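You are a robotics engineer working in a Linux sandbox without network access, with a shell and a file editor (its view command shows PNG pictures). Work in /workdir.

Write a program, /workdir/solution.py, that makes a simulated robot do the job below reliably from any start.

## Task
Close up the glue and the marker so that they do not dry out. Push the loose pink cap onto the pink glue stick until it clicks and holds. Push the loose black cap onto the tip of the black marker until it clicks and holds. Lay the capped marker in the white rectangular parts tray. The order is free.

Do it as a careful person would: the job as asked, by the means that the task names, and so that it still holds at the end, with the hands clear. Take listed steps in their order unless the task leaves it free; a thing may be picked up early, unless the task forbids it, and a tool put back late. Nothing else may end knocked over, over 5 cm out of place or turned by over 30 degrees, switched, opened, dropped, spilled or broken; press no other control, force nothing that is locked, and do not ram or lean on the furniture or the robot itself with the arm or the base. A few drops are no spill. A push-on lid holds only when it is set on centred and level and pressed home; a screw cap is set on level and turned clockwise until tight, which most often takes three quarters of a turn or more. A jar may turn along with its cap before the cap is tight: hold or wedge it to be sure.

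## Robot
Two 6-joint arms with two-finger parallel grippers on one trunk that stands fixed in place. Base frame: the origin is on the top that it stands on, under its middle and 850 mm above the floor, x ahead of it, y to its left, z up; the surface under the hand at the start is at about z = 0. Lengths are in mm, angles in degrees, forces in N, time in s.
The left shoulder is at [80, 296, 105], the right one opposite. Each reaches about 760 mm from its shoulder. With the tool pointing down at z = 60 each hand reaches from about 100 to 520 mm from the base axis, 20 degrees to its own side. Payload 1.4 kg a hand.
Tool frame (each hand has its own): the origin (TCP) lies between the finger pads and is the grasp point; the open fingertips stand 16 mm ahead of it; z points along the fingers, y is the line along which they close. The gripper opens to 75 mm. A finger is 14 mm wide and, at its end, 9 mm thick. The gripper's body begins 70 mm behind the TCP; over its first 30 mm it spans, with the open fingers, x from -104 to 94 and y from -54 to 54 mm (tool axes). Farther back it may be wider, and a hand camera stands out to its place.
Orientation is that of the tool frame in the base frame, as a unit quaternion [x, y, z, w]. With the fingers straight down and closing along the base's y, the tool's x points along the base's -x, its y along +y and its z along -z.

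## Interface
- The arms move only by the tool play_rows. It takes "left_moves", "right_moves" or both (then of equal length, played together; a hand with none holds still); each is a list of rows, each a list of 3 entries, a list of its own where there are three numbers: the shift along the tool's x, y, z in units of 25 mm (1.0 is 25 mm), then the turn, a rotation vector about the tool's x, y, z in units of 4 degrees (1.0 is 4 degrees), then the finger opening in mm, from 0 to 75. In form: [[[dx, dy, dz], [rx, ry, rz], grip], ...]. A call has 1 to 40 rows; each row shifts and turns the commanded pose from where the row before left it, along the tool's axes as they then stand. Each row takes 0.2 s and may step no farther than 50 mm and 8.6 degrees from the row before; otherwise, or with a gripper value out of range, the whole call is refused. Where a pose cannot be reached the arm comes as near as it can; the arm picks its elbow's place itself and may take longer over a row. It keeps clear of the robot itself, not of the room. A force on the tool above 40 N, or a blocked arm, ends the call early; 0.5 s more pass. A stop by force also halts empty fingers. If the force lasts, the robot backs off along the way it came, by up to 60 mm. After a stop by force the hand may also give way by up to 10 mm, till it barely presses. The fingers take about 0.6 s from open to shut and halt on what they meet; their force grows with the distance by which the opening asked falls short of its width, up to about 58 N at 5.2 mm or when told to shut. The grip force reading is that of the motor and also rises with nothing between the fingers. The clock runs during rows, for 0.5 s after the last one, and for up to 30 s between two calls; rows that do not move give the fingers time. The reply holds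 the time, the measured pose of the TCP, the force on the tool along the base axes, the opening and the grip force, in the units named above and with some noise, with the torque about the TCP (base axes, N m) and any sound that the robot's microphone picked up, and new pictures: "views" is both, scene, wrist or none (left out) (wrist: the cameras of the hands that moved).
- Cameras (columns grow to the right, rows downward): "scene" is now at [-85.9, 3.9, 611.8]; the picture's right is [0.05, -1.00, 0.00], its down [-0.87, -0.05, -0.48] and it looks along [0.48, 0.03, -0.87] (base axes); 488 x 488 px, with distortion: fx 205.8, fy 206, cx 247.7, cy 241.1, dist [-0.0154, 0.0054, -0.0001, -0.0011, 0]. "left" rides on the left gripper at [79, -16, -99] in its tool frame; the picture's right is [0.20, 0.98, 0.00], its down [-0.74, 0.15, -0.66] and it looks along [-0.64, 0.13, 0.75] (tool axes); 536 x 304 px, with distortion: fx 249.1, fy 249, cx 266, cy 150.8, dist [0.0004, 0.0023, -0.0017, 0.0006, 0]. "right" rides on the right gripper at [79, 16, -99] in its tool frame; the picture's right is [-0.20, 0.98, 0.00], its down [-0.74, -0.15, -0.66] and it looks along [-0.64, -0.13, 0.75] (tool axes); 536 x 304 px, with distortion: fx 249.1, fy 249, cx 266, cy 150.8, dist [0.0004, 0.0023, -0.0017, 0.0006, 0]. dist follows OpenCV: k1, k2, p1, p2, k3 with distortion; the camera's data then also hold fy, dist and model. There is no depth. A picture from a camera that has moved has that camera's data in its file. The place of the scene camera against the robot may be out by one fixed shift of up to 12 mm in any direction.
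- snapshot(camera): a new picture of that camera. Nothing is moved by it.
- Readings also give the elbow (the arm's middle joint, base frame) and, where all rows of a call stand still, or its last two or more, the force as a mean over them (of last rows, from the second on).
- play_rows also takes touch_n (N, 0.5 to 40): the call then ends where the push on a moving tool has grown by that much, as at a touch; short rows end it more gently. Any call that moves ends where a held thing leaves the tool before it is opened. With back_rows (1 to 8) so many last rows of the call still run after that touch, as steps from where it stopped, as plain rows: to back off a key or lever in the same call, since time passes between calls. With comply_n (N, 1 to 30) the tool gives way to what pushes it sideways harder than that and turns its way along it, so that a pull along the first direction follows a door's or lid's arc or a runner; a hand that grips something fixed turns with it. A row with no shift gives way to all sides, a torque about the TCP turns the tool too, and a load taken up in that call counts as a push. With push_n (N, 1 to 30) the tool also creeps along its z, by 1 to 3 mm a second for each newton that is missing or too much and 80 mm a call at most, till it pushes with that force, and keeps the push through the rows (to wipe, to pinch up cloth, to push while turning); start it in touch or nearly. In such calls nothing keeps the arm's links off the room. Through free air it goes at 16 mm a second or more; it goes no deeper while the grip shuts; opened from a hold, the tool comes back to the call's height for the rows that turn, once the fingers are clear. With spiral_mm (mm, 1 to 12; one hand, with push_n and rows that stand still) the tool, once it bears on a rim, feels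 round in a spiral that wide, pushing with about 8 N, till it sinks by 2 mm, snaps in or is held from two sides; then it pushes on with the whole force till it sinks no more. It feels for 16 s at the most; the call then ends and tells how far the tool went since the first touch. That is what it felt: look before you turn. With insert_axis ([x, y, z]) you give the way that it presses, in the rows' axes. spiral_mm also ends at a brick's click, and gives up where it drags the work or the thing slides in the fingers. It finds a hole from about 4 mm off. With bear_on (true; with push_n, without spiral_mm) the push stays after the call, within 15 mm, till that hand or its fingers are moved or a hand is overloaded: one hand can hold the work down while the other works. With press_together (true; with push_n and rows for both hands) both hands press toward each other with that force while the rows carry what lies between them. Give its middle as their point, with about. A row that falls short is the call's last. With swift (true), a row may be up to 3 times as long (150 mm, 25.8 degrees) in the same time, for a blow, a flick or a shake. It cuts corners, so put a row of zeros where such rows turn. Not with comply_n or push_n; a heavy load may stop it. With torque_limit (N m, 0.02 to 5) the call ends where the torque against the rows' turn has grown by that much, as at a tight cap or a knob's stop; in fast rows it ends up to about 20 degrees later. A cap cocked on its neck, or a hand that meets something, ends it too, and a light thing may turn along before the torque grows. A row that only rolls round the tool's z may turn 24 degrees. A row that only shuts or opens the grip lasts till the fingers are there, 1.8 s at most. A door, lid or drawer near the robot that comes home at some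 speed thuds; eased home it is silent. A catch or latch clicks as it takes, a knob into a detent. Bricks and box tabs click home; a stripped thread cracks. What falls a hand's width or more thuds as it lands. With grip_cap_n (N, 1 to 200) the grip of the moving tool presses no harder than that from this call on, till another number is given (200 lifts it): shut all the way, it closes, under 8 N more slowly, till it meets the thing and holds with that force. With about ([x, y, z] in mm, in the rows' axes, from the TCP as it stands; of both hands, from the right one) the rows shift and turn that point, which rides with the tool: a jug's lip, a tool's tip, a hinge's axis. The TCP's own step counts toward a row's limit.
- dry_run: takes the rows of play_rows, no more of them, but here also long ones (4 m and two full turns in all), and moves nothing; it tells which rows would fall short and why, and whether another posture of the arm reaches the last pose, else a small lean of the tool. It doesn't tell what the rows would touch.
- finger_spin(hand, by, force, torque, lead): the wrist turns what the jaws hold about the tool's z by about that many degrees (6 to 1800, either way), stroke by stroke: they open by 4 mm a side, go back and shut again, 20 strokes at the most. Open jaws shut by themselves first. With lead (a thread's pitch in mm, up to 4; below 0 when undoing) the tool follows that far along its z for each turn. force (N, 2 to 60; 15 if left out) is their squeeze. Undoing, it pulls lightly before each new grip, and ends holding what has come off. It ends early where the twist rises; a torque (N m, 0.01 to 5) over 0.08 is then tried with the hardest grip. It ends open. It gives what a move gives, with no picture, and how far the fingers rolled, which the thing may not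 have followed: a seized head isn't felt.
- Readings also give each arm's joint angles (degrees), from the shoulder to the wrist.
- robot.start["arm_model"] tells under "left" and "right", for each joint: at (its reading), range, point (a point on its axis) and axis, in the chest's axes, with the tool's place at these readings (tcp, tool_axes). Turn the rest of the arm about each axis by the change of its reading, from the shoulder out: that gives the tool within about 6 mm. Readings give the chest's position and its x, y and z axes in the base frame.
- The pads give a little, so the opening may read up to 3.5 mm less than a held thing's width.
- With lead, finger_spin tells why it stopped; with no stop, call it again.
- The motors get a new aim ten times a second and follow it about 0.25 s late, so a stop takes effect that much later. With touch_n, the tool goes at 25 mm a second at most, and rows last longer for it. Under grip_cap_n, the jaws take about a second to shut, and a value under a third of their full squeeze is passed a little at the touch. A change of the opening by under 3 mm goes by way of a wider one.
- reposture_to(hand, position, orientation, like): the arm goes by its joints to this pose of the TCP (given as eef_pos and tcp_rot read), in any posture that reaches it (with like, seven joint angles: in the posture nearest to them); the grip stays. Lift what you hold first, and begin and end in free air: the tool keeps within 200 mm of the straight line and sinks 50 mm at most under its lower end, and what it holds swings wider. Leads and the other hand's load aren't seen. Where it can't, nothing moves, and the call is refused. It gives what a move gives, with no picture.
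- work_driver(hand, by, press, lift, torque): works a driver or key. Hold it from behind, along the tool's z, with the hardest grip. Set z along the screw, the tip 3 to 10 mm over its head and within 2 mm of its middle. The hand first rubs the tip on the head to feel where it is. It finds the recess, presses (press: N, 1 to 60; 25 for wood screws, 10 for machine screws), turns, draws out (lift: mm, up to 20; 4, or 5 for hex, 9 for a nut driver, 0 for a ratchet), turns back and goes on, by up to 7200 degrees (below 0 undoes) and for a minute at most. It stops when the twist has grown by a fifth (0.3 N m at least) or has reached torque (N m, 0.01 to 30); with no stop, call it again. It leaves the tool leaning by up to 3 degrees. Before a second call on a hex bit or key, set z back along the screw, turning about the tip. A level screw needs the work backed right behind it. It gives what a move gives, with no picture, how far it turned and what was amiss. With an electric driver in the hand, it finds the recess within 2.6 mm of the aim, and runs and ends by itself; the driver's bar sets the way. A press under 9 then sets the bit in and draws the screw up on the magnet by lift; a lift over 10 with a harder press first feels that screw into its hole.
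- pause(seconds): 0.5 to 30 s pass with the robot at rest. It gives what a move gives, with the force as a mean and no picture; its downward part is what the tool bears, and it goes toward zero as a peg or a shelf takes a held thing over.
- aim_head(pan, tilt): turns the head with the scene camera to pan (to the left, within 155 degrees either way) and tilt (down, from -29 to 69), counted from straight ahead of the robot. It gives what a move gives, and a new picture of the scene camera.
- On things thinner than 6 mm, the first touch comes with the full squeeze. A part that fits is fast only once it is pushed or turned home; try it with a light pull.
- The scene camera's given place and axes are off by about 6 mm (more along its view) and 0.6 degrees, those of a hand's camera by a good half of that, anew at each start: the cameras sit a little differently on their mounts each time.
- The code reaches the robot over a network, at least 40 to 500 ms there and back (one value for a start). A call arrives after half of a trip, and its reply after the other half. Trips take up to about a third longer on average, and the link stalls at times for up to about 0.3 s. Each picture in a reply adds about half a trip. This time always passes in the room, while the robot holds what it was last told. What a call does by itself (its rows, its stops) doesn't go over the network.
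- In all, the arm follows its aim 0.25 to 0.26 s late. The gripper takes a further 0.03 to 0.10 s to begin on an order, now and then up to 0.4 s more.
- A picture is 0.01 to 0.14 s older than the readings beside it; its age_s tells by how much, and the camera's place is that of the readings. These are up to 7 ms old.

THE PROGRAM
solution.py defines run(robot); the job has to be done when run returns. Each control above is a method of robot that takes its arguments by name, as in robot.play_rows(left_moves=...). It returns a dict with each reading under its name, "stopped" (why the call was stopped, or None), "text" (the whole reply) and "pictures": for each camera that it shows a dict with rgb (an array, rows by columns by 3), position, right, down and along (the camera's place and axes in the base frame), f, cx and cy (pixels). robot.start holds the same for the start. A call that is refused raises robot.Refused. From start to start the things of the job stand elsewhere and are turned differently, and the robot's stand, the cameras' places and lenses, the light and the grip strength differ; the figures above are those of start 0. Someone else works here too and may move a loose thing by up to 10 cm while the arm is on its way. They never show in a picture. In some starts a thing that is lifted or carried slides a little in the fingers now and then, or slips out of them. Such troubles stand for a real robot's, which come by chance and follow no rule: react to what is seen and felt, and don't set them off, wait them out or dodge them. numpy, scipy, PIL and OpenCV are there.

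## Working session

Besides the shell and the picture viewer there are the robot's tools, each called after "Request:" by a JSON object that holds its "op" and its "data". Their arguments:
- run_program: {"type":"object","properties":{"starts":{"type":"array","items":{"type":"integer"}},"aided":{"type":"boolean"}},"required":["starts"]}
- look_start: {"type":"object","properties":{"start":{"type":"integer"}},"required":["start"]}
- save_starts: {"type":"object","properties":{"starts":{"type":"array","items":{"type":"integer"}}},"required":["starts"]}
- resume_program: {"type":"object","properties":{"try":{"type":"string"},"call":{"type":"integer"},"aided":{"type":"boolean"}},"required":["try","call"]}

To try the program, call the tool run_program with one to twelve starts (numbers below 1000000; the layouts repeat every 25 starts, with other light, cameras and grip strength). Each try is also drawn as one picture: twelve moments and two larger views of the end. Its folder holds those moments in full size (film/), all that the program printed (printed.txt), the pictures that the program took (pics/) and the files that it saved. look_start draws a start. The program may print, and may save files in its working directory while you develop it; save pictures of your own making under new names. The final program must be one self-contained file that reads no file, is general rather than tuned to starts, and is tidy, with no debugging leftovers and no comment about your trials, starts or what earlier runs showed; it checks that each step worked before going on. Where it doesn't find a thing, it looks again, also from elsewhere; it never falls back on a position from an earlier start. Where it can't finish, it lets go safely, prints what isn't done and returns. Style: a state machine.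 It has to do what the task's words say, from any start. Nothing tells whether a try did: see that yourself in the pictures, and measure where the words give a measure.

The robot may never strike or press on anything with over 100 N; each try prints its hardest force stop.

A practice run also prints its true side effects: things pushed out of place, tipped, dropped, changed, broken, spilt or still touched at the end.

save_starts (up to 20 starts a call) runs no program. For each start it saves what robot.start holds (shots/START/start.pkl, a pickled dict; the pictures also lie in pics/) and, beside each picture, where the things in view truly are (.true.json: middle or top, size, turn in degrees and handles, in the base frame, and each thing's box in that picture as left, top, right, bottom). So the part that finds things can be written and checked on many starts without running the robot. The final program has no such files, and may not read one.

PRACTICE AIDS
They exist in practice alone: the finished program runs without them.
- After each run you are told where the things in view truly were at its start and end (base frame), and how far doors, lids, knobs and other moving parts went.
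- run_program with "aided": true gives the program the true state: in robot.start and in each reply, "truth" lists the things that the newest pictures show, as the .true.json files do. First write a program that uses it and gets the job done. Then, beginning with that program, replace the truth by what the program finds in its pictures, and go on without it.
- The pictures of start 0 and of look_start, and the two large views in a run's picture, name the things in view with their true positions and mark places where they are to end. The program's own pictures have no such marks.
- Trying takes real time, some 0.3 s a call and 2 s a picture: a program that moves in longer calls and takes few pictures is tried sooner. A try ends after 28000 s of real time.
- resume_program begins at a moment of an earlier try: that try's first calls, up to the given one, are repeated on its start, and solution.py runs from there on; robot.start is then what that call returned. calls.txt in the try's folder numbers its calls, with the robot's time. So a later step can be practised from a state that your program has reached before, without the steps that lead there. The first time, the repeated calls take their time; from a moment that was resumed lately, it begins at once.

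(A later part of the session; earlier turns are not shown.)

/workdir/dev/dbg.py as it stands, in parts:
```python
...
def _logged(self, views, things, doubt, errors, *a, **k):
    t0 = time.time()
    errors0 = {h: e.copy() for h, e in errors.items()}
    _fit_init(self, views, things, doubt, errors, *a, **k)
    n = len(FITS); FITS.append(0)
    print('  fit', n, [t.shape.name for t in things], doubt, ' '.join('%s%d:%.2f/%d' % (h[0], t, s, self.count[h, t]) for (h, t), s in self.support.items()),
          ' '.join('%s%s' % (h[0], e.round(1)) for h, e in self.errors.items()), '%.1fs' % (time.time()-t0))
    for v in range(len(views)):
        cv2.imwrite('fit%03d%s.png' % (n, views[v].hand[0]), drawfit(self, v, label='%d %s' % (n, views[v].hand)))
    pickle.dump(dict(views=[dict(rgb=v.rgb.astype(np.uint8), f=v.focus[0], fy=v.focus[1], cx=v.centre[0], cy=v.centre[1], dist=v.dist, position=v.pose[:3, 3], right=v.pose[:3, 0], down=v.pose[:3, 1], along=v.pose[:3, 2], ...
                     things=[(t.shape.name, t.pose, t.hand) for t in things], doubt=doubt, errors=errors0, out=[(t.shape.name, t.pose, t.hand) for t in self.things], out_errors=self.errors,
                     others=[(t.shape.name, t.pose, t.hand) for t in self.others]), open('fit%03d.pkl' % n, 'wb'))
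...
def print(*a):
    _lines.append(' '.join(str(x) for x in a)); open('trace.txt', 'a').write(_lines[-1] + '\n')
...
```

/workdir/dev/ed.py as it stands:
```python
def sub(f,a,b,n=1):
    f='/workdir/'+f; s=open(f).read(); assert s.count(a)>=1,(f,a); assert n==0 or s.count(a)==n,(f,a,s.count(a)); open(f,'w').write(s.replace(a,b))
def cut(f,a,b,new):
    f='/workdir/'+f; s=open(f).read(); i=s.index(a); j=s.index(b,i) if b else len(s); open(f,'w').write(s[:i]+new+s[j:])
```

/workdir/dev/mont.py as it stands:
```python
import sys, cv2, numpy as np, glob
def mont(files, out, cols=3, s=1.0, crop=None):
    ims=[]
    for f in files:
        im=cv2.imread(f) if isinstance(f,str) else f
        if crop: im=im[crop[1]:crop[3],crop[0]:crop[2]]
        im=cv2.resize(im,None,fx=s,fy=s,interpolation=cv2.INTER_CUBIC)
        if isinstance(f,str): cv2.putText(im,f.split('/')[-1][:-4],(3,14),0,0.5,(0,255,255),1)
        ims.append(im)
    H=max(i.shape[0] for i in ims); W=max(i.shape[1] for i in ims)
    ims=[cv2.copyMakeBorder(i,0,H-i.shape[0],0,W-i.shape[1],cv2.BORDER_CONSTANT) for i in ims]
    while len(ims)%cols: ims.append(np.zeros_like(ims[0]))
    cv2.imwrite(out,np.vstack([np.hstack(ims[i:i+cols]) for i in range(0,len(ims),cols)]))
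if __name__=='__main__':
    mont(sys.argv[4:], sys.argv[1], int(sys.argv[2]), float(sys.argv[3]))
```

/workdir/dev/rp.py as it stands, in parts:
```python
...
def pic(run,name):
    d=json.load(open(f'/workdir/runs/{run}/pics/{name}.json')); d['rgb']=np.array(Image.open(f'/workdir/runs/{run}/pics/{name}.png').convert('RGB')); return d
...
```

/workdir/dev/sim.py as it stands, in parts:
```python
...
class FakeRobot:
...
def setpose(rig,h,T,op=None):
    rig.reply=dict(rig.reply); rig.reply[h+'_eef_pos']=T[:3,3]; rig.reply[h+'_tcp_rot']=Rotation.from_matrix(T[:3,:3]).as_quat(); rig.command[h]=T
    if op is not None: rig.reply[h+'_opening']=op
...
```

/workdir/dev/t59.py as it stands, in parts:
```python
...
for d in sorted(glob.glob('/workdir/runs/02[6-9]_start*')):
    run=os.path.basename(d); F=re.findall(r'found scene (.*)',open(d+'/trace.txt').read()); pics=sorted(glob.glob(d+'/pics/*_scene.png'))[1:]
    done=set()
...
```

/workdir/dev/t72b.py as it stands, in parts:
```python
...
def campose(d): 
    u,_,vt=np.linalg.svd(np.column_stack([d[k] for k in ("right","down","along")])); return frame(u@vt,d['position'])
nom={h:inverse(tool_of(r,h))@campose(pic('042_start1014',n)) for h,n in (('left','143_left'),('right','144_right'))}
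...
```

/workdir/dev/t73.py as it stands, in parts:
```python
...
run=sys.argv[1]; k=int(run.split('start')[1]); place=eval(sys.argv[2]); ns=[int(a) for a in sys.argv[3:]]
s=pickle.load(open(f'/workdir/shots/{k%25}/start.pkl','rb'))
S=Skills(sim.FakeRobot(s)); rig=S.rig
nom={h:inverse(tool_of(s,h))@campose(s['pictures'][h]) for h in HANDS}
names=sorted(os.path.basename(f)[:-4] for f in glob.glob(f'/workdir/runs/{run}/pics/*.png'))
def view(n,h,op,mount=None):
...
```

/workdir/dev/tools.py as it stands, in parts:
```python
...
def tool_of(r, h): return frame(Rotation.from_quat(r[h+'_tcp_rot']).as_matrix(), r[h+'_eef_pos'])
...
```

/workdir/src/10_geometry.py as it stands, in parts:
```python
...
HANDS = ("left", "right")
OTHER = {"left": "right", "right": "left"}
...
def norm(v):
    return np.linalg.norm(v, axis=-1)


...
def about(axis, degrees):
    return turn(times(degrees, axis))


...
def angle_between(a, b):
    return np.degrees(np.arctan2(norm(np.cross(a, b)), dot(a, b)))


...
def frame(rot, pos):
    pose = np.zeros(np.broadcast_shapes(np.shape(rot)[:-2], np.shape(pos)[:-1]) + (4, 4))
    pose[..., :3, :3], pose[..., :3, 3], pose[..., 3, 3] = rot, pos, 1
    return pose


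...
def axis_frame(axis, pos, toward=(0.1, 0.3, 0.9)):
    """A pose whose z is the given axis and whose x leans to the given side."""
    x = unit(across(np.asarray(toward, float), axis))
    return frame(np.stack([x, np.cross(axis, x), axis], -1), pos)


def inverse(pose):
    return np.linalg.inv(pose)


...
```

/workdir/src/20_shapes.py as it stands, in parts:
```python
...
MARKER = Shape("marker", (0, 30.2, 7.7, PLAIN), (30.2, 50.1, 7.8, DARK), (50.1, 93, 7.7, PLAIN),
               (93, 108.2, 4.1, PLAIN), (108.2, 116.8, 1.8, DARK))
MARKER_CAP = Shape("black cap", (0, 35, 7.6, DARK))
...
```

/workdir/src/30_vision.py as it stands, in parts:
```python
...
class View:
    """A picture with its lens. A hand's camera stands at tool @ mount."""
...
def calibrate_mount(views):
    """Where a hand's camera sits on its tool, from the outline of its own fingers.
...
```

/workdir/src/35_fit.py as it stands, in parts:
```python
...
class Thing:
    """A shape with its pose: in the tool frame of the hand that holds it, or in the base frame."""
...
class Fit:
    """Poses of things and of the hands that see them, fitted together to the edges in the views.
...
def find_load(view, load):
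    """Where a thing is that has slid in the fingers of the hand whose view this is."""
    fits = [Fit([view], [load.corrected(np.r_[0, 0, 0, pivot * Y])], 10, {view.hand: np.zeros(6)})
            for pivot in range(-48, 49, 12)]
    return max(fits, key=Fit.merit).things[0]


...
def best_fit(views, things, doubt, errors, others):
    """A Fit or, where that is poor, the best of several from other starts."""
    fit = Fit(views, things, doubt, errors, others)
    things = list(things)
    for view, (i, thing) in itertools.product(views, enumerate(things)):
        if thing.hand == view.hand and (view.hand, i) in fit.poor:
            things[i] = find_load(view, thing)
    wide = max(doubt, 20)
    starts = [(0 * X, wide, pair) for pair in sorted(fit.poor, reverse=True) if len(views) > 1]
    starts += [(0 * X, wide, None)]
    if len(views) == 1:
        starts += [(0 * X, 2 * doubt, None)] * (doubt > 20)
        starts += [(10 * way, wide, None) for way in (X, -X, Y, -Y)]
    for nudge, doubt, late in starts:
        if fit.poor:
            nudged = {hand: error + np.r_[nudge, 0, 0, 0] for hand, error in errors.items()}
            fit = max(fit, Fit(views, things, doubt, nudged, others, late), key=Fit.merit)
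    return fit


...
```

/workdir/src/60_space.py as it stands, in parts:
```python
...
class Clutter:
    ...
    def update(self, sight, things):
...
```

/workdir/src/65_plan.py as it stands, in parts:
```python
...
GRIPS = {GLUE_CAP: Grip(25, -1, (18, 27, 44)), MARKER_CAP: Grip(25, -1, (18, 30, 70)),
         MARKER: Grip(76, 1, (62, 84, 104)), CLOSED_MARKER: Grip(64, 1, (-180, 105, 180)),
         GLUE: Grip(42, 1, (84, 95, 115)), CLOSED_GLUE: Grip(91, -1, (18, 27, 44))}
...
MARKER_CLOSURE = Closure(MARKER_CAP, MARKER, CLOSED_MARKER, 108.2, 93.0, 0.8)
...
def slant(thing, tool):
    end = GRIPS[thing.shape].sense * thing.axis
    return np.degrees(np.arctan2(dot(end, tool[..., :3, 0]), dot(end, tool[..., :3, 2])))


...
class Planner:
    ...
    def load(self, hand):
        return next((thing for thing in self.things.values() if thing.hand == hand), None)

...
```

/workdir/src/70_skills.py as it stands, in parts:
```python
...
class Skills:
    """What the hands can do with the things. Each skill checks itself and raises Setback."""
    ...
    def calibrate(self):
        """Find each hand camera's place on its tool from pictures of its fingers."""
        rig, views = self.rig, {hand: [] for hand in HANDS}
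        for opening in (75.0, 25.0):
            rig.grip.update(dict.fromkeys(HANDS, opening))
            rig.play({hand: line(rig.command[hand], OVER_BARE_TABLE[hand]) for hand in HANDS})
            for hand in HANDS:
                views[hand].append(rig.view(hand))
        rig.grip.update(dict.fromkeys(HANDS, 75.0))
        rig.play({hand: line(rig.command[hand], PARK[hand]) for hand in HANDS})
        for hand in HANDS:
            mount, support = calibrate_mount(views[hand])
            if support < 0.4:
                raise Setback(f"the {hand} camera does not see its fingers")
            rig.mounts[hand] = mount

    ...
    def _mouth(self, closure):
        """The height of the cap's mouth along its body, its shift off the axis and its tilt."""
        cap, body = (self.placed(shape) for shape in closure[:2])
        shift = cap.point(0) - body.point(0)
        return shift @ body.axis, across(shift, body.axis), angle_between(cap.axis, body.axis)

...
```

```bash
cd /workdir/dev; cat rp.py | head -20; cat > t76.py <<'EOF'
from rp import *
import sys
def campose(d): 
    u,_,vt=np.linalg.svd(np.column_stack([d[k] for k in ("right","down","along")])); return frame(u@vt,d['position'])
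run='044_start1034'; k=1034
s=pickle.load(open(f'/workdir/shots/{k%25}/start.pkl','rb'))
S=Skills(sim.FakeRobot(s)); rig=S.rig
nom={h:inverse(tool_of(s,h))@campose(s['pictures'][h]) for h in HANDS}
names=sorted(os.path.basename(f)[:-4] for f in glob.glob(f'/workdir/runs/{run}/pics/*.png'))
def view(n,h,op,mount=None):
    d=pic(run,n); return View(d,h,campose(d)@inverse(nom[h]),mount,op)
for h in HANDS:
    a,b=[n for n in names if n.endswith(h)][1:3]
    rig.mounts[h],sup=calibrate_mount([view(a,h,75),view(b,h,25)]); print(h,sup)
def held(shape,sl,h):
    g=GRIPS[shape]; ax=g.sense*(about(Y,sl)@Z); return Thing(shape,axis_frame(ax,8*Z-g.station*ax,Y),h)
L=[n for n in names if n.endswith('left') and 107<=int(n[:3])<=294]
things=None; last=None; out=[]
for n in L:
    r=names[names.index(n)+1]
    V={'left':view(n,'left',14.2,rig.mounts['left']),'right':view(r,'right',14.0,rig.mounts['right'])}
    for h in HANDS: sim.setpose(rig,h,V[h].tool)
    first=things is None
    again=last is not None and norm((last-V['right'].tool)[:3,3])<0.3
    last=V['right'].tool
    if first: things=[find_load(V['right'],held(MARKER_CAP,30,'right')),find_load(V['left'],held(MARKER,90,'left'))]
    else: pre=S._mouth(MARKER_CLOSURE)
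    doubt=45 if first else 12 if again else 4
    out.append((n,V,things,doubt,dict(rig.errors)))
    F=best_fit(list(V.values()),things,doubt,rig.errors,[]); things=F.things
    rig.errors.update(F.errors); S.things[MARKER_CAP],S.things[MARKER]=things
    m=S._mouth(MARKER_CLOSURE)
    print(n[:3],doubt,'pre',None if first else (round(pre[0],1),round(norm(pre[1]),1),round(pre[2])),'got',round(m[0],1),round(norm(m[1]),1),round(m[2]),' '.join('%s%d:%.2f/%d'%(h[0],t,x,F.count[h,t]) for (h,t),x in F.support.items()),'slant',[round(float(slant(t,np.eye(4)))) for t in things],F.errors['right'][3:].round(), F.errors['left'][3:].round())
EOF
python t76.py 2>&1 | sed 's/np.float64//g'
```

```text
# replay helpers: rebuild the planner's state from a debug try
from tools import *
import sim, os
from PIL import Image
def pic(run,name):
    d=json.load(open(f'/workdir/runs/{run}/pics/{name}.json')); d['rgb']=np.array(Image.open(f'/workdir/runs/{run}/pics/{name}.png').convert('RGB')); return d
def skills(run):
    L=pickle.load(open(f'/workdir/runs/{run}/log.pkl','rb')); k=int(run.split('start')[1])
    s=pickle.load(open(f'/workdir/shots/{k}/start.pkl','rb'))
    S=Skills(sim.FakeRobot(s))
    for f in sorted(glob.glob(f'/workdir/runs/{run}/fit*.pkl')):
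        for v in pickle.load(open(f,'rb'))['views']: S.rig.mounts[v['hand']]=v['mount']
        if all(m is not None for m in S.rig.mounts.values()): break
    return S,L
def at(S,L,t):
    r,c,_=[l for l in L if l[0]['time_s']<=t][-1]
    S.rig.reply=r; S.rig.command=dict(c)
    for h in HANDS: S.rig.grip[h]=r[h+'_opening']
def sight(S,run,name):
    S.rig.view=lambda c: View(pic(run,name))
left 0.9459459459459459
right 0.918918918918919
107 45 pre None got 141.5 0.6 3 l1:0.89/108 r0:0.91/21 r1:0.72/62 l0:1.00/10 slant [36, 93] [1. 1. 1.] [-0. -1. -1.]
112 4 pre ((133.0), (0.7), 2) got 132.2 0.5 1 l1:0.89/109 r0:0.87/20 r1:0.72/64 l0:1.00/21 slant [37, 94] [1. 1. 2.] [-1. -1. -2.]
117 4 pre ((129.6), (0.7), 0) got 129.7 0.9 0 l1:0.91/111 r0:0.92/22 r1:0.75/67 l0:1.00/22 slant [37, 93] [1. 1. 2.] [-1. -1. -2.]
120 4 pre ((123.5), (0.7), 0) got 123.4 0.5 1 l1:0.92/112 r0:0.83/20 r1:0.77/71 l0:1.00/21 slant [37, 94] [1. 1. 2.] [-1. -1. -2.]
129 4 pre ((111.5), (1.1), 0) got 111.3 1.1 1 l1:0.87/90 r0:0.56/14 r1:0.76/65 l0:0.83/15 slant [36, 94] [1. 0. 2.] [-1. -0. -1.]
140 4 pre ((105.8), (0.3), 5) got 107.6 0.7 5 l1:0.92/76 r0:0.75/18 r1:0.88/77 l0:1.00/17 slant [35, 94] [0. 0. 1.] [-0. -0. -1.]
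143 4 pre ((107.8), (0.5), 1) got 108.0 0.6 1 l1:0.90/76 r0:0.58/15 r1:0.86/68 l0:1.00/17 slant [35, 94] [0. 0. 1.] [-0. -0. -0.]
147 4 pre ((108.2), (0.7), 0) got 108.1 0.9 0 l1:0.89/74 r0:0.56/15 r1:0.91/64 l0:1.00/16 slant [35, 94] [1. 0. 1.] [-0. -0. -0.]
150 12 pre ((108.2), (0.9), 0) got 108.1 0.9 0 l1:0.89/73 r0:0.57/16 r1:0.82/60 l0:1.00/11 slant [35, 94] [0. 0. 0.] [-0. -0. -0.]
152 12 pre ((108.1), (1.1), 0) got 108.0 1.2 1 l1:0.89/74 r0:0.53/16 r1:0.82/60 l0:0.92/12 slant [34, 94] [ 0. -0.  0.] [-0.  0.  0.]
156 4 pre ((107.6), (1.0), 0) got 108.1 1.1 1 l1:0.90/74 r0:0.53/16 r1:0.84/61 l0:1.00/12 slant [33, 94] [0. 0. 0.] [-0.  0. -0.]
162 4 pre ((118.8), (1.7), 2) got 116.8 3.0 3 l1:0.88/100 r0:0.61/17 r1:0.83/72 l0:0.89/16 slant [35, 94] [1. 1. 1.] [-1. -1. -1.]
167 4 pre ((122.2), (0.8), 0) got 122.4 1.3 1 l1:0.91/111 r0:0.60/15 r1:0.77/72 l0:1.00/19 slant [35, 94] [1. 0. 2.] [-1. -0. -1.]
175 4 pre ((111.8), (1.7), 1) got 112.2 3.3 26 l1:0.91/86 r1:0.83/69 l0:0.38/8 r0:0.64/18 slant [8, 94] [1. 0. 1.] [-1. -0. -1.]
177 4 pre ((112.1), (3.0), 26) got 111.9 3.9 24 l1:0.88/85 r0:0.73/19 r1:0.83/71 l0:0.48/10 slant [9, 94] [ 0. -0.  1.] [-0.  0. -1.]
191 4 pre ((109.0), (1.6), 8) got 109.8 1.8 11 l1:0.91/82 r0:0.88/23 r1:0.78/115 l0:0.45/9 slant [13, 94] [1. 1. 1.] [-1. -0. -1.]
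193 4 pre ((109.7), (1.5), 12) got 110.4 1.0 14 l1:0.91/81 r0:0.76/19 r1:0.81/119 l0:0.55/11 slant [15, 94] [1. 1. 1.] [-1. -1. -1.]
196 4 pre ((109.8), (0.4), 1) got 110.0 1.5 9 l1:0.90/76 r0:0.76/19 r1:0.87/120 l0:0.79/15 slant [23, 94] [1. 1. 1.] [-0. -1. -1.]
198 12 pre ((110.1), (1.6), 9) got 110.4 2.7 21 l1:0.94/80 r0:1.00/24 r1:0.88/122 l0:1.00/18 slant [35, 94] [1. 1. 1.] [-0. -1. -1.]
201 4 pre ((109.5), (2.0), 13) got 109.5 2.8 15 l1:0.93/79 r0:1.00/24 r1:0.84/101 l0:0.95/18 slant [37, 94] [0. 1. 1.] [-0. -1. -1.]
205 4 pre ((109.9), (1.5), 3) got 108.5 3.0 2 l1:0.92/77 r0:0.71/17 r1:0.85/72 l0:1.00/17 slant [36, 94] [0. 1. 1.] [-0. -1. -1.]
208 4 pre ((108.3), (1.7), 1) got 108.4 2.7 2 l1:0.93/79 r0:0.60/15 r1:0.90/76 l0:1.00/17 slant [34, 94] [0. 0. 1.] [ 0. -0. -1.]
212 4 pre ((119.0), (1.2), 0) got 117.1 3.3 2 l1:0.88/100 r0:0.56/14 r1:0.82/71 l0:0.95/18 slant [35, 94] [1. 1. 2.] [-1. -1. -1.]
219 4 pre ((123.3), (6.0), 1) got 123.4 5.8 2 l1:0.92/112 r0:0.64/16 r1:0.80/76 l0:1.00/20 slant [36, 94] [ 0. -0.  2.] [-0.  0. -2.]
224 4 pre ((122.6), (0.3), 0) got 122.9 0.6 0 l1:0.92/112 r0:0.83/19 r1:0.74/68 l0:1.00/20 slant [37, 94] [1. 1. 2.] [-1. -1. -2.]
233 4 pre ((112.9), (1.5), 0) got 112.8 1.3 1 l1:0.90/93 r1:0.80/69 l0:0.94/17 r0:0.71/17 slant [37, 94] [1. 1. 2.] [-1. -1. -2.]
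241 4 pre ((102.3), (0.9), 1) got 102.5 1.3 9 l1:0.90/70 r0:0.50/12 r1:0.89/74 l0:0.94/16 slant [43, 94] [0. 1. 1.] [-0. -1. -1.]
243 12 pre ((102.4), (1.2), 9) got 102.4 1.3 8 l1:0.91/71 r1:0.75/63 l0:0.62/21 r0:0.77/20 slant [45, 94] [0. 1. 2.] [-0. -1. -2.]
248 4 pre ((102.0), (6.3), 38) got 106.4 1.2 33 l1:0.86/70 r0:0.87/20 r1:0.79/111 l0:1.00/19 slant [38, 94] [1. 1. 1.] [-0. -1. -1.]
250 4 pre ((107.5), (1.1), 33) got 107.9 0.8 31 l1:0.88/72 r0:0.92/22 r1:0.83/118 l0:1.00/19 slant [36, 94] [1. 1. 1.] [-0. -1. -1.]
256 4 pre ((115.8), (2.3), 16) got 113.5 3.3 14 l1:0.85/92 r0:1.00/24 r1:0.81/109 l0:0.95/18 slant [33, 94] [1. 0. 2.] [-0. -0. -2.]
261 4 pre ((122.9), (1.5), 5) got 121.3 3.2 6 l1:0.88/107 r0:0.71/17 r1:0.73/83 l0:1.00/19 slant [33, 94] [0. 0. 1.] [-0. -0. -1.]
264 4 pre ((122.9), (0.4), 1) got 122.8 0.5 0 l1:0.93/114 r0:0.75/18 r1:0.73/69 l0:1.00/21 slant [34, 94] [1. 1. 2.] [-1. -1. -2.]
272 4 pre ((112.5), (0.6), 1) got 113.2 0.4 2 l1:0.87/93 r0:0.61/14 r1:0.74/75 l0:0.88/15 slant [33, 94] [1. 0. 1.] [-0. -0. -1.]
281 4 pre ((103.1), (0.9), 0) got 103.8 0.2 3 l1:0.91/73 r1:0.85/72 l0:1.00/15 r0:0.65/17 slant [29, 94] [0. 0. 0.] [-0. -0. -0.]
286 4 pre ((97.3), (1.2), 3) got 97.3 0.1 1 l1:0.93/63 r0:0.69/18 r1:0.90/76 l0:1.00/12 slant [30, 95] [-0.  0.  0.] [ 0. -0.  0.]
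292 4 pre ((93.2), (1.2), 2) got 93.1 0.1 2 l1:0.95/53 r0:0.74/20 r1:0.89/80 l0:1.00/9 slant [30, 95] [-0.  0. -0.] [ 0. -0.  0.]
294 12 pre ((93.1), (0.1), 2) got 93.1 0.1 2 l1:0.95/55 r0:0.67/18 r1:0.87/78 l0:1.00/9 slant [29, 95] [-0.  0. -0.] [ 1. -0.  0.]
```

```bash
cd /workdir; nproc; for r in 030 031 032 033 034 035 036 037 038 039 043; do echo -n "$r: $(ls -d runs/${r}_* 2>/dev/null | wc -l) dirs $(ls runs/${r}_*/fit*.pkl 2>/dev/null | wc -l) pkl; "; done; echo; cat > dev/t77.py <<'EOF'
from tools import *
import re, hashlib, os
from multiprocessing import Pool
def ang(a,b): return float(angle_between(a[:3,2],b[:3,2]))
def scan(d):
    sup={}
    for l in open(d+'/trace.txt'):
        m=re.match(r'\s*fit (\d+) ',l)
        if m: sup[int(m[1])]={a+b:(float(c),int(e)) for a,b,c,e in re.findall(r'([lr])(\d):(\d\.\d+)/(\d+)',l)}
    G=[]
    for n in sorted(sup):
        f=d+'/fit%03d.pkl'%n
        if not os.path.exists(f): continue
        p=pickle.load(open(f,'rb')); hs=[hashlib.md5(v['rgb'][::8,::8].tobytes()).hexdigest() for v in p['views']]
        e=dict(n=n,hs=hs,things=p['things'],out=p['out'],doubt=p['doubt'],sup=sup[n])
        if G and set(hs)<=set(G[-1][0]['hs']): G[-1].append(e)
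        else: G.append([e])
    return d,G
if __name__=='__main__':
    ds=[os.path.dirname(f) for f in sorted(glob.glob('/workdir/runs/0[34]*/fit000.pkl'))]
    with Pool(4) as P: R=P.map(scan,ds)
    pickle.dump(R,open('/tmp/groups.pkl','wb')); print(len(R),sum(len(G) for _,G in R))
EOF
cd dev; time python t77.py
```

```text
2
030: 9 dirs 804 pkl; 031: 12 dirs 611 pkl; 032: 2 dirs 98 pkl; 033: 1 dirs 2 pkl; 034: 1 dirs 0 pkl; 035: 1 dirs 1 pkl; 036: 12 dirs 669 pkl; 037: 0 dirs 0 pkl; 038: 12 dirs 682 pkl; 039: 12 dirs 647 pkl; 043: 4 dirs 412 pkl; 
65 2859
real	0m14.885s
user	0m2.702s
sys	0m19.190s
```

```bash
cd /workdir/dev; cat > t78.py <<'EOF'
from tools import *
R=pickle.load(open('/tmp/groups.pkl','rb'))
def ang(a,b): return float(angle_between(a[:3,2],b[:3,2]))
def merit(e): return sum(c*s+25*(s>.52 and c>=12) for s,c in e['sup'].values())
def sl(p): return round(float(np.degrees(np.arctan2(p[0,2],p[2,2]))))
for d,G in R:
    best=[]
    for g in G:
        full=[e for e in g if len(e['things'])==len(g[0]['things']) and len(e['hs'])==len(g[0]['hs']) and e['doubt']!=10]
        best.append(max(full or g,key=merit))
    for k,(g,b) in enumerate(zip(G,best)):
        for i,(name,pose,hand) in enumerate(g[0]['things']):
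            if not hand or len(b['out'])<=i: continue
            a=ang(pose,b['out'][i][1])
            if a>9 and b is not g[0]:
                nxt=[sl(o[1]) for e in best[k+1:k+5] for o in e['out'] if o[0]==name and o[2]==hand]
                print(d[14:].replace('start',''),g[0]['n'],name[:6],'d%d'%g[0]['doubt'],'v%d'%len(g[0]['hs']),'ang %d gain %d'%(a,merit(b)-merit(g[0])),sl(pose),'>',sl(b['out'][i][1]),nxt,'own %.2f>%.2f'%(g[0]['sup'][hand[0]+str(i)][0],b['sup'][hand[0]+str(i)][0]))
EOF
python t78.py
```

```text
030_57 10 black  d6 v1 ang 16 gain 15 -150 > -166 [] own 0.53>0.79
031_86 20 black  d20 v2 ang 9 gain 1 -159 > -169 [-169, -169, -159, -149] own 0.62>0.67
036_94 10 marker d6 v1 ang 18 gain 77 -75 > -56 [] own 0.42>0.88
038_88 17 black  d4 v2 ang 9 gain 50 -148 > -138 [-145, -146, -149, -148] own 0.32>0.90
038_94 12 marker d45 v2 ang 19 gain 15 94 > 114 [114, 114] own 0.72>0.79
039_111 32 black  d12 v2 ang 9 gain 43 -174 > -164 [-164, -164, -162, -161] own 0.76>0.91
043_137 103 pink c d6 v1 ang 49 gain 0 -153 > 157 [] own 0.00>0.08
```

```bash
cd /workdir/dev; cat > /tmp/e.py <<'EOF'
from ed import *
sub('src/35_fit.py', '''    """A Fit or, where that is poor, the best of several from other starts."""
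    fit = Fit(views, things, doubt, errors, others)
    things = list(things)
    for view, (i, thing) in itertools.product(views, enumerate(things)):
        if thing.hand == view.hand and (view.hand, i) in fit.poor:
            things[i] = find_load(view, thing)
''', '''    """A Fit or, where that is poor, the best of several from other first guesses.

    The farther a fit has a load pivot in the fingers, the better it has to be.
    """
    def merit(fit):
        return fit.merit() - 0.6 * sum(angle_between(thing.axis, found.axis)
                                       for thing, found in zip(things, fit.things) if thing.hand)

    fit, guesses = Fit(views, things, doubt, errors, others), list(things)
    for view, (i, thing) in itertools.product(views, enumerate(things)):
        if thing.hand == view.hand and (view.hand, i) in fit.poor:
            guesses[i] = find_load(view, thing)
''')
sub('src/35_fit.py', "Fit(views, things, doubt, nudged, others, late), key=Fit.merit)", "Fit(views, guesses, doubt, nudged, others, late), key=merit)")
sub('src/35_fit.py', "best_fit", "best_fit") if 0 else 0
EOF
PYTHONPATH=.:$PYTHONPATH python /tmp/e.py; sed -n '/^def best_fit/,/^def fingers_hide/p' ../src/35_fit.py; head -12 tools.py; python t76.py 2>&1 | sed 's/np.float64//g' | cut -c1-130 | sed -n '15,42p'
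```

```text
def best_fit(views, things, doubt, errors, others):
    """A Fit or, where that is poor, the best of several from other first guesses.

    The farther a fit has a load pivot in the fingers, the better it has to be.
    """
    def merit(fit):
        return fit.merit() - 0.6 * sum(angle_between(thing.axis, found.axis)
                                       for thing, found in zip(things, fit.things) if thing.hand)

    fit, guesses = Fit(views, things, doubt, errors, others), list(things)
    for view, (i, thing) in itertools.product(views, enumerate(things)):
        if thing.hand == view.hand and (view.hand, i) in fit.poor:
            guesses[i] = find_load(view, thing)
    wide = max(doubt, 20)
    starts = [(0 * X, wide, pair) for pair in sorted(fit.poor, reverse=True) if len(views) > 1]
    starts += [(0 * X, wide, None)]
    if len(views) == 1:
        starts += [(0 * X, 2 * doubt, None)] * (doubt > 20)
        starts += [(10 * way, wide, None) for way in (X, -X, Y, -Y)]
    for nudge, doubt, late in starts:
        if fit.poor:
            nudged = {hand: error + np.r_[nudge, 0, 0, 0] for hand, error in errors.items()}
            fit = max(fit, Fit(views, guesses, doubt, nudged, others, late), key=merit)
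    return fit


def fingers_hide(opening, eye, points, grow=1.0):
import sys, glob, pickle, json, time
sys.path.insert(0, '/workdir/dev')
from mont import mont
src = ''.join(open(f).read() for f in sorted(glob.glob('/workdir/src/*.py')))
exec(compile(src, 'sol', 'exec'))
np.set_printoptions(precision=2, suppress=True, linewidth=170)
def tool_of(r, h): return frame(Rotation.from_quat(r[h+'_tcp_rot']).as_matrix(), r[h+'_eef_pos'])
def mkview(r, h, mount=None): return View(r['pictures'][h], h, tool_of(r, h), mount, r[h+'_opening'])
def truth(r, name):
    for th in r.get('truth', []):
        if th['name'] == name: return th
def drawfit(F, v, s=3, size=None, gamma=0.8):
167 4 pre ((122.2), (0.8), 0) got 122.4 1.3 1 l1:0.91/111 r0:0.60/15 r1:0.77/72 l0:1.00/19 slant [35, 94] [1. 0. 2.] [-1. -0. -1.]
175 4 pre ((111.8), (1.7), 1) got 111.6 1.3 1 l1:0.86/83 r0:0.50/13 r1:0.79/68 l0:1.00/18 slant [36, 94] [1. 1. 2.] [-1. -1. -1.]
177 4 pre ((111.4), (0.9), 1) got 111.3 1.0 2 l1:0.86/82 r0:0.48/13 r1:0.79/68 l0:1.00/18 slant [36, 94] [1. 0. 1.] [-1. -0. -1.]
191 4 pre ((110.9), (4.6), 35) got 111.3 1.5 35 l1:0.89/79 r0:0.88/21 r1:0.78/116 l0:1.00/20 slant [37, 94] [1. 1. 1.] [-0. -1. -1
193 4 pre ((111.2), (1.8), 35) got 111.5 1.5 36 l1:0.93/85 r0:0.83/20 r1:0.79/118 l0:1.00/19 slant [37, 94] [1. 1. 1.] [-0. -1. -1
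196 4 pre ((110.8), (1.9), 23) got 110.3 2.6 23 l1:0.93/80 r0:1.00/24 r1:0.86/118 l0:0.95/18 slant [38, 94] [1. 1. 1.] [-0. -1. -1
198 12 pre ((110.4), (2.7), 23) got 110.5 2.9 24 l1:0.90/79 r0:1.00/23 r1:0.86/119 l0:1.00/18 slant [39, 94] [0. 1. 1.] [-0. -1. -
201 4 pre ((109.6), (2.4), 17) got 109.6 2.9 16 l1:0.92/78 r0:1.00/23 r1:0.84/100 l0:0.95/18 slant [38, 94] [0. 1. 1.] [-0. -1. -1
205 4 pre ((109.8), (1.6), 4) got 108.6 3.0 3 l1:0.92/77 r0:0.72/18 r1:0.86/73 l0:1.00/18 slant [35, 94] [0. 0. 1.] [-0. -0. -1.]
208 4 pre ((108.3), (1.7), 3) got 108.4 2.7 4 l1:0.92/78 r0:0.58/15 r1:0.90/76 l0:1.00/16 slant [35, 94] [0. 0. 1.] [ 0. -0. -0.]
212 4 pre ((119.0), (1.5), 2) got 117.1 3.6 1 l1:0.88/100 r0:0.54/14 r1:0.82/72 l0:0.94/17 slant [36, 94] [1. 1. 1.] [-1. -1. -1.]
219 4 pre ((123.3), (6.2), 2) got 123.5 5.9 3 l1:0.90/111 r0:0.60/15 r1:0.82/78 l0:1.00/19 slant [35, 94] [ 0. -0.  2.] [-0.  0. -
224 4 pre ((122.7), (0.4), 2) got 123.0 0.6 1 l1:0.92/112 r0:0.83/20 r1:0.75/69 l0:1.00/20 slant [36, 94] [1. 1. 2.] [-1. -1. -2.]
233 4 pre ((112.9), (1.4), 1) got 112.8 1.2 2 l1:0.91/93 r0:0.60/15 r1:0.80/70 l0:0.95/18 slant [38, 94] [1. 1. 2.] [-1. -1. -2.]
241 4 pre ((102.3), (1.0), 2) got 102.9 0.7 4 l1:0.91/72 r0:0.52/14 r1:0.86/71 l0:1.00/12 slant [36, 94] [0. 0. 0.] [-0. -0. -0.]
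243 12 pre ((102.8), (0.7), 4) got 102.8 0.9 4 l1:0.94/72 r0:0.52/15 r1:0.86/72 l0:1.00/12 slant [35, 94] [ 0. -0. -0.] [-0.  0.  
248 4 pre ((108.0), (0.4), 33) got 106.4 0.9 29 l1:0.88/71 r1:0.82/115 l0:1.00/18 r0:0.92/22 slant [35, 94] [1. 1. 1.] [-0. -1. -1
250 4 pre ((107.5), (0.8), 30) got 107.9 0.8 30 l1:0.88/72 r0:0.88/21 r1:0.85/121 l0:1.00/19 slant [35, 94] [0. 1. 1.] [-0. -1. -1
256 4 pre ((115.9), (2.2), 16) got 113.5 3.3 14 l1:0.84/91 r0:1.00/24 r1:0.81/109 l0:0.95/19 slant [33, 94] [1. 0. 2.] [-0. -0. -2
261 4 pre ((122.9), (1.5), 5) got 121.3 3.2 6 l1:0.89/108 r0:0.67/16 r1:0.72/82 l0:1.00/19 slant [33, 94] [0. 0. 1.] [-0. -0. -1.]
264 4 pre ((122.9), (0.4), 2) got 122.9 0.5 0 l1:0.93/113 r0:0.75/18 r1:0.74/70 l0:1.00/21 slant [34, 94] [1. 1. 2.] [-1. -1. -2.]
272 4 pre ((112.5), (0.6), 1) got 113.2 0.4 3 l1:0.87/93 r0:0.54/13 r1:0.75/77 l0:0.89/16 slant [33, 94] [1. 0. 1.] [-0. -0. -1.]
281 4 pre ((103.2), (0.9), 0) got 103.7 0.5 1 l1:0.90/71 r0:0.64/16 r1:0.87/74 l0:1.00/16 slant [32, 94] [0. 0. 1.] [-0. -0. -0.]
286 4 pre ((97.2), (0.8), 1) got 97.3 0.0 1 l1:0.93/64 r0:0.68/17 r1:0.94/79 l0:1.00/14 slant [31, 95] [-0.  0.  0.] [ 0. -0. -0.]
292 4 pre ((93.2), (1.2), 2) got 93.1 0.0 2 l1:0.93/54 r0:0.63/17 r1:0.88/79 l0:1.00/9 slant [30, 95] [-0.  0. -0.] [ 0. -0.  0.]
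294 12 pre ((93.1), (0.0), 2) got 92.6 1.5 22 l1:0.95/63 r1:0.90/81 l0:0.67/8 r0:0.78/14 slant [10, 95] [-0.  0.  0.] [ 0. -0. -0.
```

```bash
cd /workdir; cp bak/src_044/35_fit.py src/35_fit.py; cd dev; cat > /tmp/e.py <<'EOF'
from ed import *
sub('src/35_fit.py', '''    """A Fit or, where that is poor, the best of several from other starts."""
''', '''    """A Fit or, where that is poor, the best of several from other first guesses.

    A load is sought at other slants only if no camera bears it out well where it was.
    """
''')
sub('src/35_fit.py', '''        if thing.hand == view.hand and (view.hand, i) in fit.poor:
''', '''        borne_out = max(fit.support[other.hand, i] for other in views) > 0.85
        if thing.hand == view.hand and (view.hand, i) in fit.poor and not borne_out:
''')
EOF
PYTHONPATH=.:$PYTHONPATH python /tmp/e.py; python t76.py 2>&1 | sed 's/np.float64//g' | awk '{printf "%s:",$1; for(i=1;i<=NF;i++) if($i=="slant") printf "%s ", $(i+1)}'; echo
cat > t79.py <<'EOF'
from tools import *
R=pickle.load(open('/tmp/groups.pkl','rb'))
def ang(a,b): return float(angle_between(a[:3,2],b[:3,2]))
def merit(e): return sum(c*s+25*(s>.52 and c>=12) for s,c in e['sup'].values())
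n=0
for d,G in R:
    for g in G:
        if len(g[0]['hs'])<2 or not any(e['doubt']==10 for e in g): continue
        full=[e for e in g if len(e['hs'])==2]; b=max(full,key=merit)
        for i,(name,pose,hand) in enumerate(g[0]['things']):
            if not hand or not any(e['doubt']==10 and e['things'][0][0]==name for e in g): continue
            o=g[0]['sup'][OTHER[hand][0]+str(i)]; n+=1
            print(d[14:].replace('start',''),g[0]['n'],name[:6],'d%d'%g[0]['doubt'],'own',g[0]['sup'][hand[0]+str(i)],'other',o,'GATED' if o[0]>.85 else '','| moved first %.0f best %.0f gain %.0f'%(ang(pose,g[0]['out'][i][1]),ang(pose,b['out'][i][1]),merit(b)-merit(g[0])))
print(n)
EOF
python t79.py | tail -45
```

```text
left:right:107:[36, 112:[37, 117:[37, 120:[37, 129:[36, 140:[35, 143:[35, 147:[35, 150:[35, 152:[34, 156:[34, 162:[35, 167:[35, 175:[35, 177:[36, 191:[37, 193:[38, 196:[38, 198:[39, 201:[38, 205:[35, 208:[34, 212:[35, 219:[36, 224:[37, 233:[36, 241:[35, 243:[34, 248:[36, 250:[35, 256:[33, 261:[33, 264:[34, 272:[33, 281:[32, 286:[31, 292:[30, 294:[30, 
030_55 22 black  d4 own (0.54, 21) other (0.72, 21)  | moved first 1 best 1 gain 0
030_56 76 pink c d45 own (0.54, 31) other (1.0, 38) GATED | moved first 1 best 1 gain 0
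030_56 88 pink c d4 own (0.58, 34) other (0.9, 35) GATED | moved first 2 best 0 gain 27
030_56 99 pink c d4 own (0.6, 32) other (1.0, 37) GATED | moved first 0 best 0 gain 0
030_56 110 pink c d4 own (0.6, 30) other (1.0, 38) GATED | moved first 1 best 2 gain 7
030_56 123 pink c d4 own (0.64, 37) other (0.95, 37) GATED | moved first 1 best 1 gain 0
030_59 16 pink c d4 own (0.64, 29) other (0.95, 38) GATED | moved first 0 best 0 gain 0
031_75 22 black  d4 own (0.6, 25) other (1.0, 18) GATED | moved first 4 best 4 gain 0
031_75 33 black  d4 own (0.62, 26) other (1.0, 16) GATED | moved first 1 best 4 gain 11
031_84 20 black  d4 own (0.63, 22) other (0.82, 23)  | moved first 0 best 0 gain 0
031_84 31 black  d4 own (0.65, 24) other (0.69, 22)  | moved first 2 best 7 gain 15
031_84 44 black  d4 own (0.59, 20) other (0.75, 27)  | moved first 3 best 4 gain 0
031_85 16 marker d4 own (0.63, 38) other (0.89, 73) GATED | moved first 3 best 3 gain 6
031_86 20 black  d20 own (0.62, 23) other (0.0, 0)  | moved first 6 best 10 gain 2
036_90 39 pink c d4 own (0.66, 31) other (0.88, 38) GATED | moved first 0 best 1 gain 6
036_93 9 marker d45 own (0.65, 78) other (0.88, 52) GATED | moved first 1 best 8 gain 7
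036_95 28 pink c d45 own (0.65, 30) other (0.27, 14)  | moved first 11 best 2 gain 14
036_98 30 pink c d45 own (0.66, 29) other (0.78, 38)  | moved first 8 best 8 gain 0
036_98 48 pink c d4 own (0.59, 30) other (0.9, 38) GATED | moved first 0 best 2 gain 36
036_98 59 pink c d4 own (0.65, 32) other (0.8, 35)  | moved first 1 best 3 gain 7
036_98 70 pink c d4 own (0.57, 25) other (0.86, 38) GATED | moved first 0 best 0 gain 17
036_98 81 pink c d4 own (0.5, 24) other (0.98, 41) GATED | moved first 1 best 1 gain 0
036_98 92 pink c d12 own (0.58, 28) other (0.93, 38) GATED | moved first 2 best 1 gain 6
036_98 104 pink c d4 own (0.58, 28) other (1.0, 39) GATED | moved first 0 best 0 gain 0
038_88 17 black  d4 own (0.32, 12) other (0.79, 19)  | moved first 2 best 10 gain 50
038_88 33 black  d4 own (0.31, 11) other (0.83, 20)  | moved first 1 best 1 gain 50
038_95 45 pink c d20 own (0.38, 20) other (0.48, 25)  | moved first 7 best 3 gain 76
038_95 67 pink c d45 own (0.64, 27) other (0.63, 34)  | moved first 9 best 2 gain 25
039_115 15 black  d4 own (0.62, 29) other (0.88, 21) GATED | moved first 1 best 1 gain 0
039_115 31 black  d4 own (0.6, 28) other (0.96, 23) GATED | moved first 1 best 1 gain 0
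039_115 44 black  d4 own (0.65, 32) other (0.94, 15) GATED | moved first 2 best 2 gain 4
039_117 61 pink c d4 own (0.49, 29) other (0.82, 27)  | moved first 2 best 2 gain 56
039_119 29 pink c d4 own (0.61, 33) other (0.92, 35) GATED | moved first 0 best 0 gain 0
039_119 43 pink c d4 own (0.63, 33) other (0.97, 37) GATED | moved first 1 best 1 gain 1
039_120 51 pink c d45 own (0.64, 30) other (1.0, 44) GATED | moved first 1 best 1 gain 1
043_137 75 glue s d45 own (0.61, 79) other (0.63, 86)  | moved first 7 best 8 gain 81
36
```

```bash
cd /workdir/dev; ls ../runs/044_start1032/pics/*.png | xargs -n1 basename | sed 's/_left.png/l/;s/_right.png/r/;s/_scene.png/S/' | tr '\n' ' '; echo; sed -e "s/run='044_start1034'; k=1034/run=sys.argv[1]; k=int(run.split('start')[1]); lo,hi=int(sys.argv[2]),int(sys.argv[3])/" -e "s/107<=int(n\[:3\])<=294/lo<=int(n[:3])<=hi/" -e "s/,F.errors\['right'\]\[3:\].round(), F.errors\['left'\]\[3:\].round())/,(rig.true_tool('left')[:3,:3].T@m[1]).round(1))/" t76.py > t80.py
```

```text
000l 000r 000S 002l 003r 005l 006r 009S 012l 014l 018l 024l 029r 032r 037r 041r 047r 054r 063S 066l 069l 072l 077l 083l 084r 088l 089r 094l 095r 098l 099r 104l 105r 109l 110r 117l 118r 126l 127r 129l 130r 133l 134r 136l 137r 139l 140r 143l 144r 149l 150r 158l 159r 167l 168r 170l 171r 173l 174r 176l 177r 179l 180r 185l 186r 190l 191r 195l 196r 205l 206r 212l 213r 215l 216r 218l 219r 222l 223r 225l 226r 230l 231r 235l 236r 245l 246r 252S 255l 258l 261l 266l 271l 272r 276l 277r 281l 282r 285l 286r 290l 291r 294l 295r 298l 299r 306l 307r 316l 317r 323l 324r 329l 330r 336l 339l 347l 351r 354r 358r 363r 367l 368r 373l 374r 378l 379r 383l 384r 387l 388r 394l 395r 399l 400r 402l 403r 411l 412r 418l 419r 424l 425r 430S 
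```

```bash
cd /workdir/dev; python t80.py 044_start1032 88 246 2>&1 | sed 's/np.float64//g;s/[()]//g' | cut -c1-140; cd ..; python - <<'EOF'
import cv2,numpy as np,json,glob
d='runs/044_start1032/pics/'
L=[f for f in sorted(glob.glob(d+'*_left.png')) if 109<=int(f.split('/')[-1][:3])<=246]
T=[]
for f in L:
    n=int(f.split('/')[-1][:3]); r=cv2.imread(d+'%03d_right.png'%(n+1))
    a=cv2.imread(f)[50:180,225:325]; b=r[20:150,210:310]
    im=np.hstack([a,b]); im=(255*(im/255)**0.75).astype(np.uint8)
    cv2.putText(im,str(n),(3,12),0,0.45,(0,0,255),1); T.append(im)
while len(T)%7: T.append(0*T[0])
cv2.imwrite('/tmp/a.png',np.vstack([np.hstack(T[i:i+7]) for i in range(0,len(T),7)]))
EOF
```

```text
left 0.8986486486486487
right 0.8648648648648649
088 45 pre None got 144.1 7.9 20 l1:0.84/102 r0:0.89/25 r1:0.83/74 l0:0.00/0 slant [8, 102] [-0.8 -7.  -3.5]
094 4 pre 132.9, 2.5, 19 got 136.7 4.5 22 l1:0.84/103 r0:0.89/25 r1:0.73/72 l0:0.00/0 slant [9, 102] [0.6 3.6 2.5]
098 4 pre 125.7, 7.4, 19 got 129.7 1.2 2 l1:0.83/101 r0:1.00/26 r1:0.67/67 l0:0.87/20 slant [27, 102] [0.2 0.9 0.8]
104 4 pre 130.9, 1.2, 6 got 130.2 0.7 1 l1:0.84/101 r0:0.69/18 r1:0.76/71 l0:1.00/20 slant [32, 102] [-0.  -0.7 -0. ]
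109 4 pre 122.6, 0.7, 1 got 123.4 0.7 1 l1:0.85/103 r0:0.92/24 r1:0.79/77 l0:1.00/26 slant [33, 102] [-0.1  0.4 -0.5]
117 4 pre 112.2, 1.6, 0 got 112.7 1.0 1 l1:0.92/95 r0:0.85/23 r1:0.75/80 l0:0.94/29 slant [32, 102] [ 0.2 -0.5  0.8]
126 4 pre 107.6, 0.2, 0 got 108.5 0.2 1 l1:0.91/75 r0:1.00/27 r1:0.78/71 l0:1.00/33 slant [32, 102] [-0.   0.2 -0. ]
129 4 pre 108.4, 0.8, 0 got 108.4 0.3 0 l1:0.90/74 r0:1.00/27 r1:0.85/77 l0:1.00/33 slant [32, 102] [-0.1  0.2 -0.3]
133 4 pre 108.5, 0.3, 0 got 108.4 0.6 0 l1:0.91/75 r0:0.96/26 r1:0.86/78 l0:1.00/33 slant [32, 102] [-0.1  0.1 -0.5]
136 4 pre 108.6, 0.4, 1 got 108.4 0.7 0 l1:0.91/75 r0:1.00/27 r1:0.84/76 l0:1.00/34 slant [32, 102] [-0.1  0.  -0.7]
139 12 pre 108.4, 0.7, 0 got 108.4 0.7 0 l1:0.94/77 r0:1.00/27 r1:0.85/77 l0:1.00/33 slant [32, 102] [-0.2 -0.2 -0.7]
143 4 pre 120.1, 0.4, 1 got 117.6 1.2 1 l1:0.86/95 r0:0.93/25 r1:0.81/91 l0:0.97/28 slant [33, 102] [-0.1  1.1 -0.4]
149 4 pre 122.6, 0.4, 0 got 123.2 1.3 1 l1:0.83/100 r0:0.96/25 r1:0.79/78 l0:1.00/26 slant [33, 102] [ 0.1 -1.2  0.6]
158 4 pre 112.0, 0.4, 0 got 113.5 0.6 1 l1:0.87/93 r0:0.93/25 r1:0.76/83 l0:0.97/30 slant [32, 102] [0.1 0.3 0.6]
167 4 pre 107.8, 0.7, 1 got 108.3 0.5 1 l1:0.93/76 r0:1.00/26 r1:0.84/76 l0:1.00/33 slant [32, 102] [-0.  -0.5 -0. ]
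170 4 pre 108.9, 1.3, 0 got 108.4 0.6 0 l1:0.91/75 r0:1.00/27 r1:0.81/74 l0:1.00/33 slant [32, 102] [-0.1 -0.5 -0.2]
173 12 pre 108.4, 0.5, 0 got 108.4 0.5 0 l1:0.91/75 r0:1.00/27 r1:0.79/72 l0:1.00/33 slant [32, 102] [-0.  -0.5 -0.2]
176 4 pre 108.3, 0.3, 0 got 108.4 0.5 0 l1:0.91/75 r0:1.00/26 r1:0.81/74 l0:1.00/33 slant [32, 102] [-0.  -0.4 -0.2]
179 4 pre 108.2, 0.5, 0 got 108.3 0.5 0 l1:0.91/75 r0:1.00/27 r1:0.84/76 l0:1.00/33 slant [32, 102] [-0.  -0.4 -0.2]
185 4 pre 118.7, 2.0, 1 got 116.9 1.9 2 l1:0.88/98 r0:0.96/25 r1:0.79/89 l0:0.97/29 slant [33, 102] [0.  1.9 0.1]
190 4 pre 122.3, 1.9, 0 got 122.6 1.7 0 l1:0.84/101 r0:0.85/22 r1:0.79/79 l0:1.00/26 slant [33, 102] [ 0.3 -0.4  1.6]
195 4 pre 123.0, 0.2, 0 got 123.3 0.6 0 l1:0.83/100 r0:0.93/25 r1:0.76/74 l0:1.00/26 slant [33, 102] [ 0.1 -0.4  0.5]
205 4 pre 110.2, 2.2, 0 got 111.0 2.5 1 l1:0.93/95 r0:1.00/27 r1:0.83/77 l0:0.94/30 slant [32, 102] [0.5 1.1 2.2]
212 4 pre 107.8, 0.4, 1 got 108.5 0.3 0 l1:0.93/76 r0:1.00/27 r1:0.81/74 l0:1.00/33 slant [32, 102] [-0.   0.2 -0. ]
215 4 pre 108.3, 0.9, 1 got 108.4 0.3 1 l1:0.93/76 r0:1.00/27 r1:0.84/76 l0:1.00/33 slant [32, 102] [-0.   0.2 -0.2]
218 4 pre 108.5, 0.5, 0 got 108.4 0.4 0 l1:0.94/77 r0:1.00/26 r1:0.84/76 l0:1.00/33 slant [32, 102] [-0.1  0.2 -0.3]
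222 12 pre 108.8, 0.5, 0 got 108.4 0.5 0 l1:0.90/74 r0:1.00/26 r1:0.80/73 l0:1.00/33 slant [32, 102] [-0.1 -0.  -0.4]
225 12 pre 108.4, 0.4, 0 got 108.4 0.4 0 l1:0.90/74 r0:1.00/26 r1:0.80/73 l0:1.00/33 slant [32, 102] [-0.1 -0.1 -0.4]
230 4 pre 121.9, 0.3, 1 got 119.6 1.8 1 l1:0.81/91 r0:0.85/22 r1:0.81/84 l0:0.93/25 slant [33, 102] [-0.3  1.  -1.4]
235 4 pre 124.0, 0.4, 0 got 124.0 1.0 0 l1:0.82/99 r0:0.76/19 r1:0.84/81 l0:1.00/24 slant [32, 102] [-0.2  0.5 -0.9]
245 4 pre 115.1, 2.2, 1 got 116.7 3.1 1 l1:0.80/90 r0:0.68/17 r1:0.78/70 l0:1.00/26 slant [33, 101] [-0.2 -3.  -0.8]
```

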